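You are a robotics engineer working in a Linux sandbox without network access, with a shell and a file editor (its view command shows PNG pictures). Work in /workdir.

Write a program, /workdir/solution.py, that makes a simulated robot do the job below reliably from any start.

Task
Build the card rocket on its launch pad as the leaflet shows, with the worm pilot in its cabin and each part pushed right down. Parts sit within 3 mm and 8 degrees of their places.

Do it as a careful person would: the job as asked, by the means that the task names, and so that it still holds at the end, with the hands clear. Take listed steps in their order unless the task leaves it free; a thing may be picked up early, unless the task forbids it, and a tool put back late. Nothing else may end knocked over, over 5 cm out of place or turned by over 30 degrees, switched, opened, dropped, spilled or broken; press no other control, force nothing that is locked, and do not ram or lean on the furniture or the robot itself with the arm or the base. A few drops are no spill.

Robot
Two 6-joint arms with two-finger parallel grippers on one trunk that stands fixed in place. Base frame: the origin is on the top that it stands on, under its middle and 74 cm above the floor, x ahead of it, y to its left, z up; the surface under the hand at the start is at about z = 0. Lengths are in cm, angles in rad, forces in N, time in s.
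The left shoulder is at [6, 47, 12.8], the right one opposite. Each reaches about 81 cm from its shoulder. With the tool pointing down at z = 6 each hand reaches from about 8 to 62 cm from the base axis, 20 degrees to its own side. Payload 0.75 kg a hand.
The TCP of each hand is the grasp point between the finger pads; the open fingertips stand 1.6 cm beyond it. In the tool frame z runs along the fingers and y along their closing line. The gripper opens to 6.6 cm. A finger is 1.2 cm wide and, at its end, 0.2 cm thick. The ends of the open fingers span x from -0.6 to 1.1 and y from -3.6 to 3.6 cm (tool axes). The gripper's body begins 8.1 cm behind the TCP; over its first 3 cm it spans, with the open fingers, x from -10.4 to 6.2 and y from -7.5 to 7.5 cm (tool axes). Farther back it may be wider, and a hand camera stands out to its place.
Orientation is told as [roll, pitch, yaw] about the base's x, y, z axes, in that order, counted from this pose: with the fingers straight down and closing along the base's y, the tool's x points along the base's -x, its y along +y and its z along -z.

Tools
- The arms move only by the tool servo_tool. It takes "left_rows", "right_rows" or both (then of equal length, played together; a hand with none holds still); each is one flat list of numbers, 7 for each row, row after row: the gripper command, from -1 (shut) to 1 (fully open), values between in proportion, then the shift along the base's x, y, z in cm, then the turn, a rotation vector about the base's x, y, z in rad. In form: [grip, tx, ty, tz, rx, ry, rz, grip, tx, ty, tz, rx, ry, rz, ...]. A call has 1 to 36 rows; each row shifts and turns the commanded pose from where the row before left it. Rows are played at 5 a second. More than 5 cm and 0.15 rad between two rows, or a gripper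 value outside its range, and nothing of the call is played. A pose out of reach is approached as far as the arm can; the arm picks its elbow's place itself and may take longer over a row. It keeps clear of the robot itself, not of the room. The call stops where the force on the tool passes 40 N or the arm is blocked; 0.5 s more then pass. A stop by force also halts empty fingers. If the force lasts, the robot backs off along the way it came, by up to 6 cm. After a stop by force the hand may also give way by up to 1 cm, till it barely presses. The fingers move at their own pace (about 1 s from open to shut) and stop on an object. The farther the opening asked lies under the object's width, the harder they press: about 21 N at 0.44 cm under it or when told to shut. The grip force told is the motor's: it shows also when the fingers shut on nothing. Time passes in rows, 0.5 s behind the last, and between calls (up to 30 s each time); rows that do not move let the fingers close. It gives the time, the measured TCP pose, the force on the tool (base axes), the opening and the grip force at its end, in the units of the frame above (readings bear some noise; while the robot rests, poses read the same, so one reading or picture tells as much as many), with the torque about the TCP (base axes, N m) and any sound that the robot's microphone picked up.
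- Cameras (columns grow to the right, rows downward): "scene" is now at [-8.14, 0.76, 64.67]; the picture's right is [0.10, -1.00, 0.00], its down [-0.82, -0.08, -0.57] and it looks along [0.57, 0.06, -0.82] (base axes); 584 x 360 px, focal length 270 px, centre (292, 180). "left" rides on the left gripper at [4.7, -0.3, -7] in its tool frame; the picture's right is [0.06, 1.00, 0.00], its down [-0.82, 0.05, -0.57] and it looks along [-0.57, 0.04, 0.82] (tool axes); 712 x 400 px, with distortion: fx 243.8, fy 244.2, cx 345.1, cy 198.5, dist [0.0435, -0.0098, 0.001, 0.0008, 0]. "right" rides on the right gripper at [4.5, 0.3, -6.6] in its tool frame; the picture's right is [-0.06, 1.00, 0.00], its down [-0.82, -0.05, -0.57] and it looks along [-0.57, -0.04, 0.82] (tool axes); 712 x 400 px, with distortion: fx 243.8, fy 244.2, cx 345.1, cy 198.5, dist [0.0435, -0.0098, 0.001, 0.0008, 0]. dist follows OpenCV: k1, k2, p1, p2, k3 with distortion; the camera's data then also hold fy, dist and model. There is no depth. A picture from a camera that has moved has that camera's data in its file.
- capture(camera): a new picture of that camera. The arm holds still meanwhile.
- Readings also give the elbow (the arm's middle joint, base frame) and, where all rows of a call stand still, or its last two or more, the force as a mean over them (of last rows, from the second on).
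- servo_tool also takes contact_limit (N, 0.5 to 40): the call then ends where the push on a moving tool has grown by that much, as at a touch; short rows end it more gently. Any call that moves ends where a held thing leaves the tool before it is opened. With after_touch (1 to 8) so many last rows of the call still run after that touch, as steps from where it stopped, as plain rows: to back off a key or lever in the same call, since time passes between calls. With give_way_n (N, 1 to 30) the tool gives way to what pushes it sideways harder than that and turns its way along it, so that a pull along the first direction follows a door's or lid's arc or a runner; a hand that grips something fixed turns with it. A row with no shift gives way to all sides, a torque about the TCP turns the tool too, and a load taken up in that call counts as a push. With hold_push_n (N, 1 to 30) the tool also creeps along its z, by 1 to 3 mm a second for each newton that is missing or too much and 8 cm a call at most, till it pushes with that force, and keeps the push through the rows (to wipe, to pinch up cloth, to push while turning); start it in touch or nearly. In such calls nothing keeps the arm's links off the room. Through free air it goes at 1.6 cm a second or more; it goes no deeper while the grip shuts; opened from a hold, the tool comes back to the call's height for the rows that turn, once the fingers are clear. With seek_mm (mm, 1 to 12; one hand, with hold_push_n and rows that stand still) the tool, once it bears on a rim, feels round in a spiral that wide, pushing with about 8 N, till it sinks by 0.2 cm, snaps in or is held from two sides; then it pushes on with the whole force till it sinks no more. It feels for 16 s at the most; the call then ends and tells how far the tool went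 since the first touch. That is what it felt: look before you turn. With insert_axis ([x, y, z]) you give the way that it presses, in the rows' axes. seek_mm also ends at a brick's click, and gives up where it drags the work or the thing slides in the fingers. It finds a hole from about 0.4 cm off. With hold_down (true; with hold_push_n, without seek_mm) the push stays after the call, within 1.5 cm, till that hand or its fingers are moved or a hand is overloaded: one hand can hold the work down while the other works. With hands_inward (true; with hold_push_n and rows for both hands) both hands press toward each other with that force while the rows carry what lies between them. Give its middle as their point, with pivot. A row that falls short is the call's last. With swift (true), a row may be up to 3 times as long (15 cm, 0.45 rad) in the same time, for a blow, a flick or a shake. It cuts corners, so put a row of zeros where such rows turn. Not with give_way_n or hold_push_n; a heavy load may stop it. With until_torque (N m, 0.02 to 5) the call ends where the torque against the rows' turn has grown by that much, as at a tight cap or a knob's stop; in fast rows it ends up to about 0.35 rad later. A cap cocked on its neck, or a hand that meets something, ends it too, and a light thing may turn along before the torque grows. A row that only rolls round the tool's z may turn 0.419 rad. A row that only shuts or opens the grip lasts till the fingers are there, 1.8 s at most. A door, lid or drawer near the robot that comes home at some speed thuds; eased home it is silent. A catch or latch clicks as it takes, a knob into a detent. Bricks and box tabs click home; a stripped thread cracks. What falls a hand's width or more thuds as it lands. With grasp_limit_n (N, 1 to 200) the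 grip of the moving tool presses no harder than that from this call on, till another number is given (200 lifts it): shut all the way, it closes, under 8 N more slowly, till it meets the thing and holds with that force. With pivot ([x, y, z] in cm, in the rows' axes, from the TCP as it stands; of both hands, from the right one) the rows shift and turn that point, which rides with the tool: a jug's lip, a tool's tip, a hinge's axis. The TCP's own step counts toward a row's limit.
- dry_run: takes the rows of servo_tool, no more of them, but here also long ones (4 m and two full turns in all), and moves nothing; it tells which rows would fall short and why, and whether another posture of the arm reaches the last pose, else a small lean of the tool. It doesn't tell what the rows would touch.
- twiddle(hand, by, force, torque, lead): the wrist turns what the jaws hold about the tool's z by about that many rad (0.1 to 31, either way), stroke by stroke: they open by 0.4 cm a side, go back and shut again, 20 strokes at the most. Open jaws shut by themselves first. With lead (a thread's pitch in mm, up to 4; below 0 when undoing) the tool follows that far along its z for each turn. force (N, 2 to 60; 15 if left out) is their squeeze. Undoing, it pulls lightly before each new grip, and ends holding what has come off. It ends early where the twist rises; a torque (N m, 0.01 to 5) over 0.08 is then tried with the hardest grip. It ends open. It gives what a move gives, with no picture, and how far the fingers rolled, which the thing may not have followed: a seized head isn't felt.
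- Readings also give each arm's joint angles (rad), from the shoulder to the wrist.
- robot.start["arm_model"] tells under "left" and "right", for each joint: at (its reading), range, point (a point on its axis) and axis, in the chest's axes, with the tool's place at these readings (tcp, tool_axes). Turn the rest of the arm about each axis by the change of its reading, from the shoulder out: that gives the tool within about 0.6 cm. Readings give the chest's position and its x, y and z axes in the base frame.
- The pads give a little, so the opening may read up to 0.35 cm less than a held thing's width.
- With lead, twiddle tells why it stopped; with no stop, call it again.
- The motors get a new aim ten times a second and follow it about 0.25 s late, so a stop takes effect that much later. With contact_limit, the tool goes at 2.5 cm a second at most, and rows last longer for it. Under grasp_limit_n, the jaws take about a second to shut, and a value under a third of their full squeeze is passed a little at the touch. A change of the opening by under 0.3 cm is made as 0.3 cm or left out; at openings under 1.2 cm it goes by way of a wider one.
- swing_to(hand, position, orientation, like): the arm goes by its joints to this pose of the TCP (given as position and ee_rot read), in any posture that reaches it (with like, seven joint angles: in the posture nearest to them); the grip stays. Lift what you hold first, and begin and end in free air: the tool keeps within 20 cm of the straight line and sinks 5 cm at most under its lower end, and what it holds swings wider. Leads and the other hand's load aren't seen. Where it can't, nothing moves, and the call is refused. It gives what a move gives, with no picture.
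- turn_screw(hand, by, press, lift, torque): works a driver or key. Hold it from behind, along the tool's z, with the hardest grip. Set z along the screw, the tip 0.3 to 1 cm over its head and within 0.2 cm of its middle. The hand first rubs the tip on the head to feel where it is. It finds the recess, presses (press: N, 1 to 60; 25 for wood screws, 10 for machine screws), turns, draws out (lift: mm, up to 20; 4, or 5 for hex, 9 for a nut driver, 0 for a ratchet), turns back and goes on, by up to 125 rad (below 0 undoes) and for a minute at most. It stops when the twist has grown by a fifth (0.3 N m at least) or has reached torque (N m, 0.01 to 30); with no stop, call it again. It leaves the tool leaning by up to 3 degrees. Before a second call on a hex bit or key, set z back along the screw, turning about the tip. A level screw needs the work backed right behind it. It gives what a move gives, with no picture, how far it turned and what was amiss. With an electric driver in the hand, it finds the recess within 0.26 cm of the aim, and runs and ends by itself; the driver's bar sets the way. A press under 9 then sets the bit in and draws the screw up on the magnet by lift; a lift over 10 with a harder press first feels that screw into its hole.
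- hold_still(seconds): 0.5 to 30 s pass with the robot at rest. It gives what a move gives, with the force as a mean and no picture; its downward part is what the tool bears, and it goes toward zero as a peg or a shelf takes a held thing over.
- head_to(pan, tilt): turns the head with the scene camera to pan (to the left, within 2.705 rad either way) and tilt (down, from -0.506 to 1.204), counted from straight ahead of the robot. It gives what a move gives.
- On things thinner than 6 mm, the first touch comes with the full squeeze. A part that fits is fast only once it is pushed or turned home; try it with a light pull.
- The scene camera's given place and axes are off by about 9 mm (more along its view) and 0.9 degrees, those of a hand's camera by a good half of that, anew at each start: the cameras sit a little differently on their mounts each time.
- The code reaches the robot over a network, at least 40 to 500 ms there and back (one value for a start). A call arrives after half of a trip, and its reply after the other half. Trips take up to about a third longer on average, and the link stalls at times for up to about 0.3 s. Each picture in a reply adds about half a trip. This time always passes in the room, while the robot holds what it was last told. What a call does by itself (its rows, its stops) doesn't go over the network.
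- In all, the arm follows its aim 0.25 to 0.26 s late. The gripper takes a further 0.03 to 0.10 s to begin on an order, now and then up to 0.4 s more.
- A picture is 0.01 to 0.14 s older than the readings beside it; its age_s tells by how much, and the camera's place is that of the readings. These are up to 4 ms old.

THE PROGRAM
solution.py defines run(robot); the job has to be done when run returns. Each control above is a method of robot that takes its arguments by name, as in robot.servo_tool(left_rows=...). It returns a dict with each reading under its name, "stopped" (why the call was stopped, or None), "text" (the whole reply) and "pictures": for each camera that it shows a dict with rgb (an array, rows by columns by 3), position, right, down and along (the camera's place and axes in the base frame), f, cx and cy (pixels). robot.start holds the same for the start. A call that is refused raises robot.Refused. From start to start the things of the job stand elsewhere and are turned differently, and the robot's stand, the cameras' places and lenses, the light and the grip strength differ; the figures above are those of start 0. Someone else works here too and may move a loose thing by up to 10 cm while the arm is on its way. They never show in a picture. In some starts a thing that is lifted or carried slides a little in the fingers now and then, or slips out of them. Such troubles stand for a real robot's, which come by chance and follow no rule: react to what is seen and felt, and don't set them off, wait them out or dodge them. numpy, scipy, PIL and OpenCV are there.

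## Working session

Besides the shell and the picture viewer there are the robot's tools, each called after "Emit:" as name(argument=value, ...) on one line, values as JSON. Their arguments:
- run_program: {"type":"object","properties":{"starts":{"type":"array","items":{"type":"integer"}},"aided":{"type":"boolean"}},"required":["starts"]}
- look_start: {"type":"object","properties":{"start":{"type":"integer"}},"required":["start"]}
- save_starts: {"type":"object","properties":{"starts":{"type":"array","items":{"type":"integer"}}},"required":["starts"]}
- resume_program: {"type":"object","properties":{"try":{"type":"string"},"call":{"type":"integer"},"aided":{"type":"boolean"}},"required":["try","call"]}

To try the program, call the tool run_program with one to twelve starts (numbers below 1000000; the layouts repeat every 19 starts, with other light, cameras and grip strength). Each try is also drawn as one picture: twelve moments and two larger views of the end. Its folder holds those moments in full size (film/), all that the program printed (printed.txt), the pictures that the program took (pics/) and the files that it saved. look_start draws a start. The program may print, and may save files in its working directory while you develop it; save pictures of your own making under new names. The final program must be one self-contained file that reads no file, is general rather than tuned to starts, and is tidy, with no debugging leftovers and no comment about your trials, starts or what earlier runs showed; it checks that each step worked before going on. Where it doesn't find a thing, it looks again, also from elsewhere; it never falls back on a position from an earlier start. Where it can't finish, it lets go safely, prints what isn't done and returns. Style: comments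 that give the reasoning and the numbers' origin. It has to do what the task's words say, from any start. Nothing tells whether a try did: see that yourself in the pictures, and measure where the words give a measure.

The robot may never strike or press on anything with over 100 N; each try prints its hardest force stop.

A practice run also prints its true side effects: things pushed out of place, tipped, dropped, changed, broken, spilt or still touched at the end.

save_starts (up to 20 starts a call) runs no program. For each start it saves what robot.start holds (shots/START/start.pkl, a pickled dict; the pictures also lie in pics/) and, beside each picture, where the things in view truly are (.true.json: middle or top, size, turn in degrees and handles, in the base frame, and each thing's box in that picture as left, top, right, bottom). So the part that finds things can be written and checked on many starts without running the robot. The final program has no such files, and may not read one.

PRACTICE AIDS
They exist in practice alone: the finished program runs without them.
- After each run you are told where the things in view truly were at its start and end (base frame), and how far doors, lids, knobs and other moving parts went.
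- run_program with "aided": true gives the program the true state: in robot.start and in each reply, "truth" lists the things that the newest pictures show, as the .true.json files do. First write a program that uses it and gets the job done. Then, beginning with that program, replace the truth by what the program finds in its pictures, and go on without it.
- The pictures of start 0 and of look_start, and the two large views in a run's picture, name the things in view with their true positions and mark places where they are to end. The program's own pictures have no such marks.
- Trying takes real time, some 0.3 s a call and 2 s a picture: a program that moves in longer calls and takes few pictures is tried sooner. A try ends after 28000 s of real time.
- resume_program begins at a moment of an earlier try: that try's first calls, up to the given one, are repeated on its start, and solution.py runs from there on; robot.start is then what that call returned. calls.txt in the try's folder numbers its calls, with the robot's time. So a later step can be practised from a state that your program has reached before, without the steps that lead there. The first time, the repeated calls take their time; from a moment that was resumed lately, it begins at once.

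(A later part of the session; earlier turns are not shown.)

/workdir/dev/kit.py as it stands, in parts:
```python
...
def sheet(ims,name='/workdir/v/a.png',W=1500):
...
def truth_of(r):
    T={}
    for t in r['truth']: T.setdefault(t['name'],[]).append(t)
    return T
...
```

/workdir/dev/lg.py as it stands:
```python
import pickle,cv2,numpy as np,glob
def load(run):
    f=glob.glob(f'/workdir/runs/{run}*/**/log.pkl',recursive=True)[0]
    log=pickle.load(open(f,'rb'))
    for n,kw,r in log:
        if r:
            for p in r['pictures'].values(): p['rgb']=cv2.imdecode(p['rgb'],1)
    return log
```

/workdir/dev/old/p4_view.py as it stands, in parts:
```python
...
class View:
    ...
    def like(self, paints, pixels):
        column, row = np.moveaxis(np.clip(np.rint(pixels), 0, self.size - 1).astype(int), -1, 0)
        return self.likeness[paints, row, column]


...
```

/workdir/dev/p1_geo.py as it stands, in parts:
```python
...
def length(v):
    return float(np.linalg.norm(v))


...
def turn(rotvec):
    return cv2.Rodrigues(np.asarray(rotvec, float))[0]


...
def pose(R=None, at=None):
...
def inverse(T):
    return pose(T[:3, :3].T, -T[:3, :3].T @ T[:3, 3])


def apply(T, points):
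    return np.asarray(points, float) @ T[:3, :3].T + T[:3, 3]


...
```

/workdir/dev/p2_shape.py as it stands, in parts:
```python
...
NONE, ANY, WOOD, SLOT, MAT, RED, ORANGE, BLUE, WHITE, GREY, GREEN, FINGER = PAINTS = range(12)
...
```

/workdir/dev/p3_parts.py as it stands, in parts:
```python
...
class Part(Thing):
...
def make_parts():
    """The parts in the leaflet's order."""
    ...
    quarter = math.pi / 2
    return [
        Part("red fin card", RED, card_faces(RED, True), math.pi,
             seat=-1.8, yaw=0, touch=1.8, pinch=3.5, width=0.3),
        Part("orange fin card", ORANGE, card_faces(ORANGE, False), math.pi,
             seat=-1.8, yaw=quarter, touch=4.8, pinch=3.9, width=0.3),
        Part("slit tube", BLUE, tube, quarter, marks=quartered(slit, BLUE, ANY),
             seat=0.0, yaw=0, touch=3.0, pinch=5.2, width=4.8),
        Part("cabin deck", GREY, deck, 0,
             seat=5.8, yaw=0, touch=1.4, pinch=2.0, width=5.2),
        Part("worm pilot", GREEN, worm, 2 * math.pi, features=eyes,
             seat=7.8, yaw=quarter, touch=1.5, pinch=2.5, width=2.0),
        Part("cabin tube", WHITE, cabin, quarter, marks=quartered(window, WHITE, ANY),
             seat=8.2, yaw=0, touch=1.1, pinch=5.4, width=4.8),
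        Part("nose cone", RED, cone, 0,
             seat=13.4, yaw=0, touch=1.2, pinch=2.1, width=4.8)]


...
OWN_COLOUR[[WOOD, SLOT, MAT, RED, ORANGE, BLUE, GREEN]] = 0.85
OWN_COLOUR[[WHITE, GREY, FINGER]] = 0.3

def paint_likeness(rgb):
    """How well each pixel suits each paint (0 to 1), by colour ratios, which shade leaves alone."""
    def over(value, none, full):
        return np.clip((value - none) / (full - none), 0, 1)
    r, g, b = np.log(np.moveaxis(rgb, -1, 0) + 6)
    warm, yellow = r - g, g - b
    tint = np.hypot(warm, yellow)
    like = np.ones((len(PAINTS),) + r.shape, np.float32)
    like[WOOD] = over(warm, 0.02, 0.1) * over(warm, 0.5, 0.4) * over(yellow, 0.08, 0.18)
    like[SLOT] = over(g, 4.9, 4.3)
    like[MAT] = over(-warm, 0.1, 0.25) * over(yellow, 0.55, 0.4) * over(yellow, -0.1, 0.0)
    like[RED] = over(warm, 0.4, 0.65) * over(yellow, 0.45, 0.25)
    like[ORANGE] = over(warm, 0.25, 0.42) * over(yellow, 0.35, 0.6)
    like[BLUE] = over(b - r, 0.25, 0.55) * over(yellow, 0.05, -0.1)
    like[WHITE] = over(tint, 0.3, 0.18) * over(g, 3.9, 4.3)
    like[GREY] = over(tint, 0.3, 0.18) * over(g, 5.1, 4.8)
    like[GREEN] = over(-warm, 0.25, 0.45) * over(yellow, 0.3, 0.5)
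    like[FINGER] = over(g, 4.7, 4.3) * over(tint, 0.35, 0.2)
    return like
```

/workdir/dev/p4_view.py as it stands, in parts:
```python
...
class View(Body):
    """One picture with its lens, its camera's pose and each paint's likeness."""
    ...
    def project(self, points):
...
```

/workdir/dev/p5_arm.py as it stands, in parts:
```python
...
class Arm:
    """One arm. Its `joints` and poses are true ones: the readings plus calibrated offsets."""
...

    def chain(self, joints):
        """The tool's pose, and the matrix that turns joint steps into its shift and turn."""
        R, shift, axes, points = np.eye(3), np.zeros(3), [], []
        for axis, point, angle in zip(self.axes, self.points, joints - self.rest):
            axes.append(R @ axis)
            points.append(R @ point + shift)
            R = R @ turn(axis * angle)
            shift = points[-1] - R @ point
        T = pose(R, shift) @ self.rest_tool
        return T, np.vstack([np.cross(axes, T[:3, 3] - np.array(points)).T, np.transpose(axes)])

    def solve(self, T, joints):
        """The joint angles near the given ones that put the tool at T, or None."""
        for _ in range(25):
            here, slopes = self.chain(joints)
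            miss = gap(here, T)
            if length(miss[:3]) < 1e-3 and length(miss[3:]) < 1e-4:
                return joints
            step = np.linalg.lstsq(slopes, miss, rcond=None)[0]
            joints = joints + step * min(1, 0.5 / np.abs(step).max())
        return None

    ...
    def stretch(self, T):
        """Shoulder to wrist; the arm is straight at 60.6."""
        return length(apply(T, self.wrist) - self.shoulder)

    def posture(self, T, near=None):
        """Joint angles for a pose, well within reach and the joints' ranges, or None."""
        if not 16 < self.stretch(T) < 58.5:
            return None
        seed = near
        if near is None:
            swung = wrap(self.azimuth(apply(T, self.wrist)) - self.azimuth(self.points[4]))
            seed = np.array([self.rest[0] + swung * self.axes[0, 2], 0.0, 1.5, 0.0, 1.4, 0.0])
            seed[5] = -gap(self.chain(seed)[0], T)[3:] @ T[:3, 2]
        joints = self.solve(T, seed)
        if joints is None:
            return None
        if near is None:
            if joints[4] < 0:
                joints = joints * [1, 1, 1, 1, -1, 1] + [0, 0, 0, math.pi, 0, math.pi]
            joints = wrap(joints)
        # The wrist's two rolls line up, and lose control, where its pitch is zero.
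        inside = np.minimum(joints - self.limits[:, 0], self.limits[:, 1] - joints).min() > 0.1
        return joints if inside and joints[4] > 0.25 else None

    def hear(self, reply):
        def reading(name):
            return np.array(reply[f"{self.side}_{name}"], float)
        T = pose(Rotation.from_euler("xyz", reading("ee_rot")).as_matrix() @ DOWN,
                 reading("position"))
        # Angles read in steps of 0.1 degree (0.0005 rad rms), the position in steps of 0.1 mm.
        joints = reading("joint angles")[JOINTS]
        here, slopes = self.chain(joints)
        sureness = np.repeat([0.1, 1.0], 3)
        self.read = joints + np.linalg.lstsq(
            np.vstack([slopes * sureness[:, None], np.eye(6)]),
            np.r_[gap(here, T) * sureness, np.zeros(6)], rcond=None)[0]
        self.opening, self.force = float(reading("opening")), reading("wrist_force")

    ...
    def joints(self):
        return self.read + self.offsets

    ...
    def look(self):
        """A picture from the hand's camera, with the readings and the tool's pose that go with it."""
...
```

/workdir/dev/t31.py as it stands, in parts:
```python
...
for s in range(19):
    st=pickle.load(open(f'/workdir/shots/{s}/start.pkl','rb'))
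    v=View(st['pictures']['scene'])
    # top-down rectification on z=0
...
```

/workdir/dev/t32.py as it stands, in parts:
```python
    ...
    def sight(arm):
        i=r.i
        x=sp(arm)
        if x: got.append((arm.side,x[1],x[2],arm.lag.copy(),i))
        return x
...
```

```bash
cd /workdir/dev; cat > t35.py <<'E'
from kit import *
import kit
D=pickle.load(open('/tmp/sight.pkl','rb'))
class R0: pass
allv=[]
for s,d in D.items():
    log=load(f'013_start{s}')
    r=R0(); r.start=log[0][2]; arms={k:Arm(r,k) for k in ('left','right')}
    for k,a in enumerate(arms.values()): a.offsets=d['off'][k]; a.mount_error=d['me'][k]
    ims=[]
    for i,(n,kw,rep) in enumerate(log):
        if n=='servo_tool':
            for a in arms.values(): a.hear(rep)
        if n=='capture' and kw['camera']!='scene' and i>d['got'][-1][4]+1:
            a=arms[kw['camera']]; r.capture=lambda **k:rep
            v=a.look(); v.truth=truth_of(rep); v.s=s; v.i=i; v.side=a.side; allv.append(v)
            ims.append(cv2.resize(v.rgb.astype(np.uint8)[::-1,::-1,::-1],None,fx=.52,fy=.52,interpolation=cv2.INTER_AREA))
    sheet(ims,f'/workdir/v/c{s}.png')
pickle.dump([{k:x for k,x in v.__dict__.items() if k not in('likeness','fingers')} for v in allv],open('/tmp/views.pkl','wb'))
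print(len(allv))
E
time python3 t35.py
```

```text
48
real	0m2.479s
user	0m1.858s
sys	0m0.791s
```

View /workdir/v/c17.png

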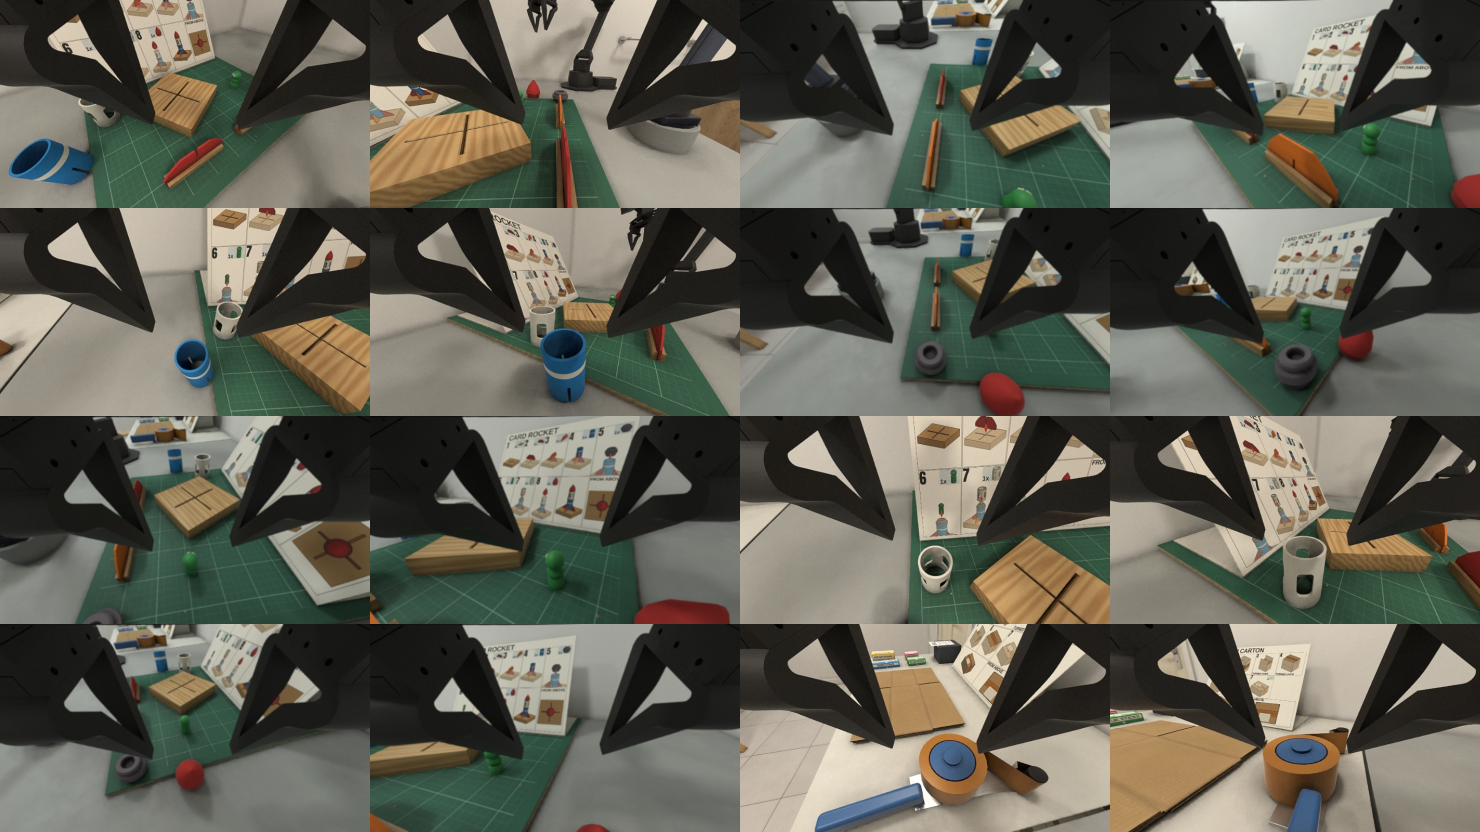

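```bash
cd /workdir/dev; cat > t36.py <<'E'
from kit import *
V=[]
for d in pickle.load(open('/tmp/views.pkl','rb')):
    v=View.__new__(View); v.__dict__.update(d); v.likeness=paint_likeness(cv2.GaussianBlur(v.rgb,(0,0),0.7)/v.white); v.fingers=[]; V.append(v)
parts={p.name:p for p in make_parts()}
ims=[]
for v in V:
    for name in ('worm pilot','cabin deck','cabin tube'):
        for t in v.truth.get(name,[]):
            c=apply(inverse(v.pose),t['centre']); px=v.project(c)
            if c[2]>5 and length(c)<23.5 and length(px-[345,110])<70:
                h=int(4.2*244/c[2]); x,y=px.astype(int)
                sl=np.s_[max(y-h,0):y+h,x-h:x+h]
                a=v.rgb[sl][::-1,::-1,::-1]; l=v.likeness[parts[name].paint][sl][::-1,::-1]; m=v.likeness[MAT][sl][::-1,::-1]
                a=255*(a/255)**.7
                im=np.hstack([a,np.dstack([l*255,m*120,l*255])]).astype(np.uint8)
                im=cv2.resize(im,(300,150),interpolation=cv2.INTER_CUBIC); cv2.putText(im,f'{v.s} {v.side[0]} {t["yaw"]}',(2,11),0,.4,(0,255,255),1); ims.append(im)
sheet(ims)
E
time python3 t36.py
```

```text
real	0m1.558s
user	0m1.135s
sys	0m0.595s
```

View /workdir/v/a.png

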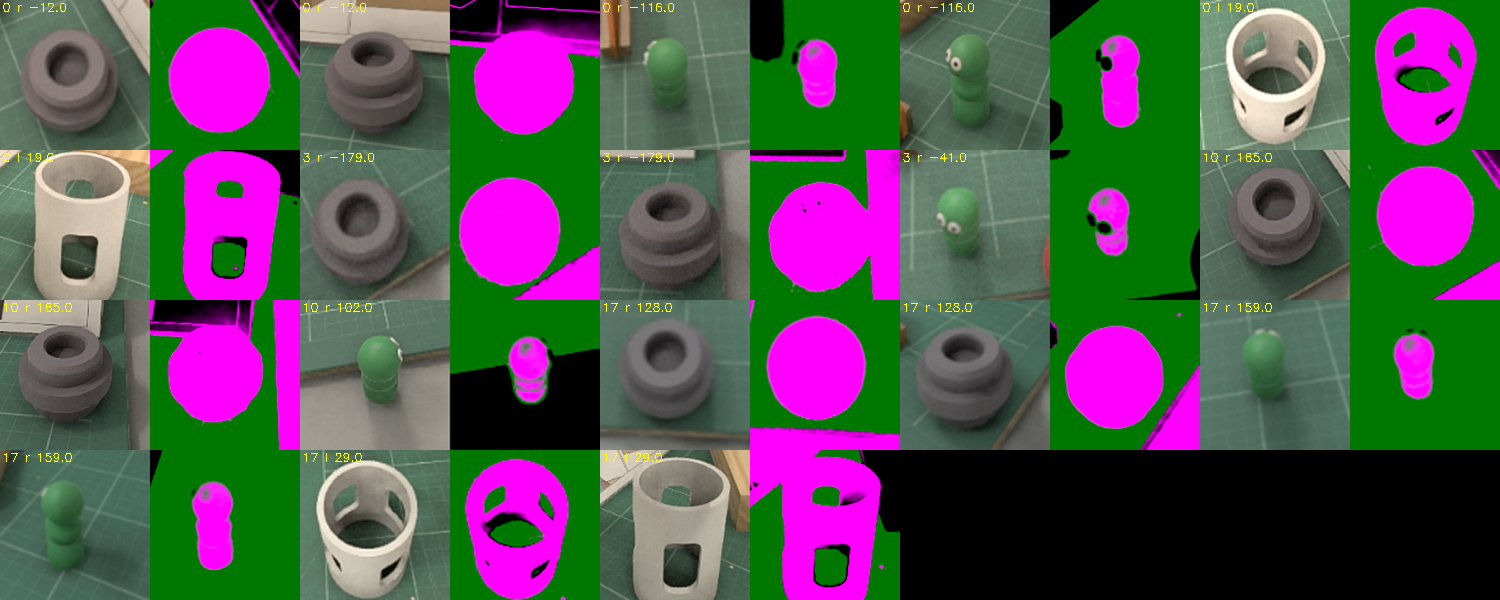

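```bash
cd /workdir/dev; cat > t37.py <<'E'
from kit import *
ims=[]
for s in range(19):
    st=pickle.load(open(f'/workdir/shots/{s}/start.pkl','rb'))
    v=View(st['pictures']['scene'])
    f=glob.glob(f'/workdir/shots/{s}/pics/*scene*.true.json')[0]; T=json.load(open(f))
    if s==0: print(T if not isinstance(T,dict) else T.keys(), ) if 0 else None
    T=T if isinstance(T,list) else T.get('things',T)
    L=np.log(cv2.GaussianBlur(v.rgb,(0,0),.7)/v.white+6)
    row=[]
    for t in T:
        if t['name'] in('cabin deck','cabin tube'):
            b=t['box'] if 'box' in t else t['box_px']; x=int((b[0]+b[2])/2); y=int((b[1]+b[3])/2)
            p=L[y-4:y+5,x-4:x+5].reshape(-1,3)
            row.append(f"{t['name'][6:]} g {np.percentile(p[:,1],[20,80]).round(2)} warm {np.median(p[:,0]-p[:,1]):.2f} yel {np.median(p[:,1]-p[:,2]):.2f}")
            im=v.rgb[max(y-18,0):y+18,x-18:x+18,::-1].astype(np.uint8); im=cv2.resize(im,(108,108),interpolation=cv2.INTER_CUBIC); cv2.putText(im,str(s),(2,11),0,.4,(0,255,255),1); ims.append(im)
    mat=np.median(L[v.likeness[MAT]>.9][:,1]); 
    pale=L[(np.hypot(L[...,0]-L[...,1],L[...,1]-L[...,2])<.1)&(L[...,1]>4.2)][:,1]
    print(s,'mat %.2f'%mat,'pale',np.percentile(pale,[10,50,90]).round(2),*row)
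sheet(ims,W=1400)
E
time python3 t37.py
```

```text
0 mat 4.42 pale [4.69 5.03 5.21] deck g [3.81 4.29] warm 0.08 yel -0.06 tube g [4.36 5.07] warm -0.01 yel 0.05
1 mat 4.45 pale [4.81 5.08 5.23] deck g [3.71 4.26] warm 0.07 yel -0.05 tube g [4.5  5.13] warm 0.01 yel 0.04
2 mat 4.53 pale [4.8  5.2  5.41] deck g [4.16 4.54] warm 0.06 yel -0.06 tube g [4.73 5.16] warm 0.01 yel 0.06
3 mat 4.42 pale [4.62 5.   5.24] deck g [3.68 4.26] warm 0.07 yel -0.06 tube g [4.58 5.07] warm 0.00 yel 0.04
4 mat 4.34 pale [4.61 4.96 5.18] deck g [3.86 4.33] warm 0.08 yel -0.06 tube g [4.6  5.03] warm -0.01 yel 0.04
5 mat 4.47 pale [4.81 5.15 5.32] deck g [3.94 4.54] warm 0.06 yel -0.06 tube g [4.5  5.08] warm 0.00 yel 0.04
6 mat 4.59 pale [4.85 5.22 5.36] deck g [4.09 4.44] warm 0.07 yel -0.05 tube g [4.74 5.16] warm 0.01 yel 0.03
7 mat 4.58 pale [4.88 5.14 5.31] deck g [4.18 4.46] warm 0.06 yel -0.06 tube g [4.29 5.21] warm 0.00 yel 0.04
8 mat 4.57 pale [4.67 5.15 5.36] deck g [3.54 4.14] warm 0.08 yel -0.06 tube g [4.81 5.18] warm 0.01 yel 0.03
9 mat 4.43 pale [4.64 5.02 5.25] deck g [4.03 4.55] warm 0.06 yel -0.06 tube g [4.58 5.15] warm 0.00 yel 0.03
10 mat 4.49 pale [4.7  5.12 5.29] deck g [3.99 4.33] warm 0.06 yel -0.05 tube g [3.9  5.01] warm 0.01 yel 0.05
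11 mat 4.65 pale [4.83 5.23 5.42] deck g [4.19 4.51] warm 0.07 yel -0.06 tube g [4.44 5.27] warm 0.01 yel 0.03
12 mat 4.28 pale [4.62 4.96 5.17] deck g [3.78 4.15] warm 0.08 yel -0.06 tube g [4.21 4.82] warm 0.01 yel 0.04
13 mat 4.43 pale [4.7  5.04 5.26] deck g [3.96 4.33] warm 0.07 yel -0.06 tube g [4.89 5.1 ] warm 0.01 yel 0.03
14 mat 4.52 pale [4.72 5.14 5.33] deck g [3.8  4.41] warm 0.07 yel -0.06 tube g [4.53 5.18] warm -0.01 yel 0.03
15 mat 4.46 pale [4.59 5.01 5.22] deck g [4.01 4.55] warm 0.07 yel -0.06 tube g [4.86 5.16] warm 0.01 yel 0.03
16 mat 4.51 pale [4.64 5.08 5.31] deck g [3.96 4.41] warm 0.08 yel -0.06 tube g [4.8  5.18] warm 0.01 yel 0.03
17 mat 4.44 pale [4.65 5.05 5.3 ] deck g [3.88 4.54] warm 0.07 yel -0.06 tube g [4.7  5.15] warm -0.00 yel 0.04
18 mat 4.39 pale [4.66 5.02 5.19] deck g [3.99 4.23] warm 0.07 yel -0.06 tube g [4.42 5.06] warm 0.02 yel 0.05
real	0m0.699s
user	0m0.792s
sys	0m0.076s
```

View /workdir/v/a.png

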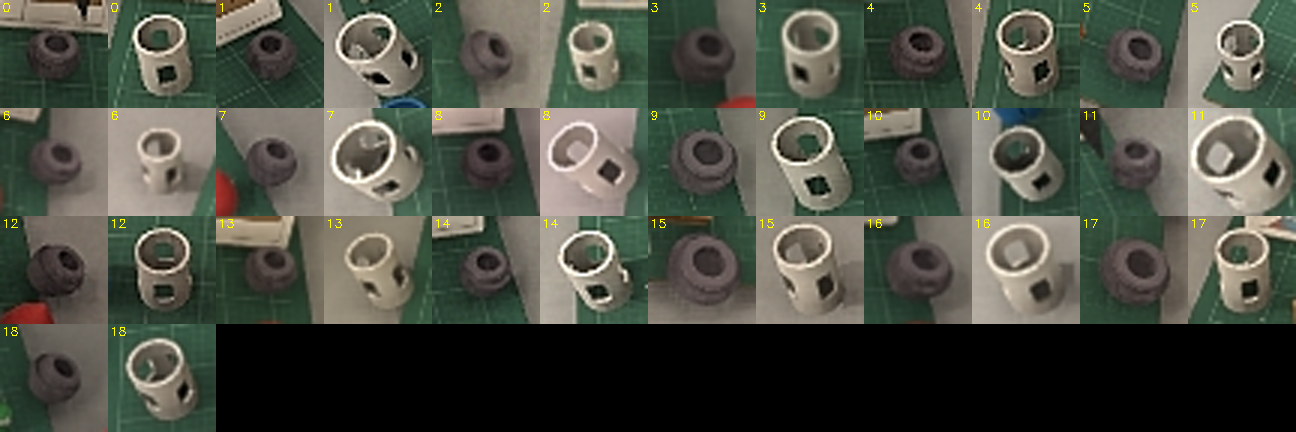

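```bash
cd /workdir/dev; python3 - <<'E'
import re
s=open('p3_parts.py').read()
s=s.replace("    like[GREY] = over(tint, 0.3, 0.18) * over(g, 5.1, 4.8)\n","    like[GREY] = over(tint, 0.3, 0.18) * over(warm - yellow, 0.02, 0.08)     # a purplish grey\n")
s=s.replace("OWN_COLOUR[[WHITE, GREY, FINGER]] = 0.3","OWN_COLOUR[[WHITE, GREY, FINGER]] = 0.3, 0.6, 0.3")
open('p3_parts.py','w').write(s)
s=open('p5_arm.py').read()
a=s.index("    def chain(self, joints):"); b=s.index("    def solve(self")
s=s[:a]+'''    def links(self, joints):
        """The tool's pose, each joint's axis and a point on each axis."""
        R, shift, axes, points = np.eye(3), np.zeros(3), [], []
        for axis, point, angle in zip(self.axes, self.points, joints - self.rest):
            axes.append(R @ axis)
            points.append(R @ point + shift)
            R = R @ turn(axis * angle)
            shift = points[-1] - R @ point
        return pose(R, shift) @ self.rest_tool, np.array(axes), np.array(points)

    def chain(self, joints):
        """The tool's pose, and the matrix that turns joint steps into its shift and turn."""
        T, axes, points = self.links(joints)
        return T, np.vstack([np.cross(axes, T[:3, 3] - points).T, axes.T])

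'''+s[b:]
a=s.index("        # The wrist's two rolls line up"); b=s.index("    def hear(self")
s=s[:a]+'''        return joints if self.allows(joints) else None

    def allows(self, joints):
        """Control is lost where the arm is straight or the wrist's two rolls line up."""
        inside = np.minimum(joints - self.limits[:, 0], self.limits[:, 1] - joints).min() > 0.1
        return inside and joints[2] > 0.5 and joints[4] > 0.25

'''+s[b:]
open('p5_arm.py','w').write(s)
E
cat > t38.py <<'E'
from kit import *
class R0: pass
r=R0(); r.start=pickle.load(open('/workdir/shots/0/start.pkl','rb')); a=Arm(r,'left')
for e in (0.0,0.1,0.2,0.3,0.4,0.5,0.6,0.7,0.8): 
    q=a.joints.copy(); q[2]=e; print(e,a.stretch(a.chain(q)[0]))
E
python3 t38.py
```

```text
0.0 60.29791666136614
0.1 60.51879484912859
0.2 60.588422049264146
0.3 60.506624179969386
0.4 60.27360575215708
0.5 59.889949359917686
0.6 59.35661422908054
0.7 58.6749338277705
0.8 57.84661254540112
```

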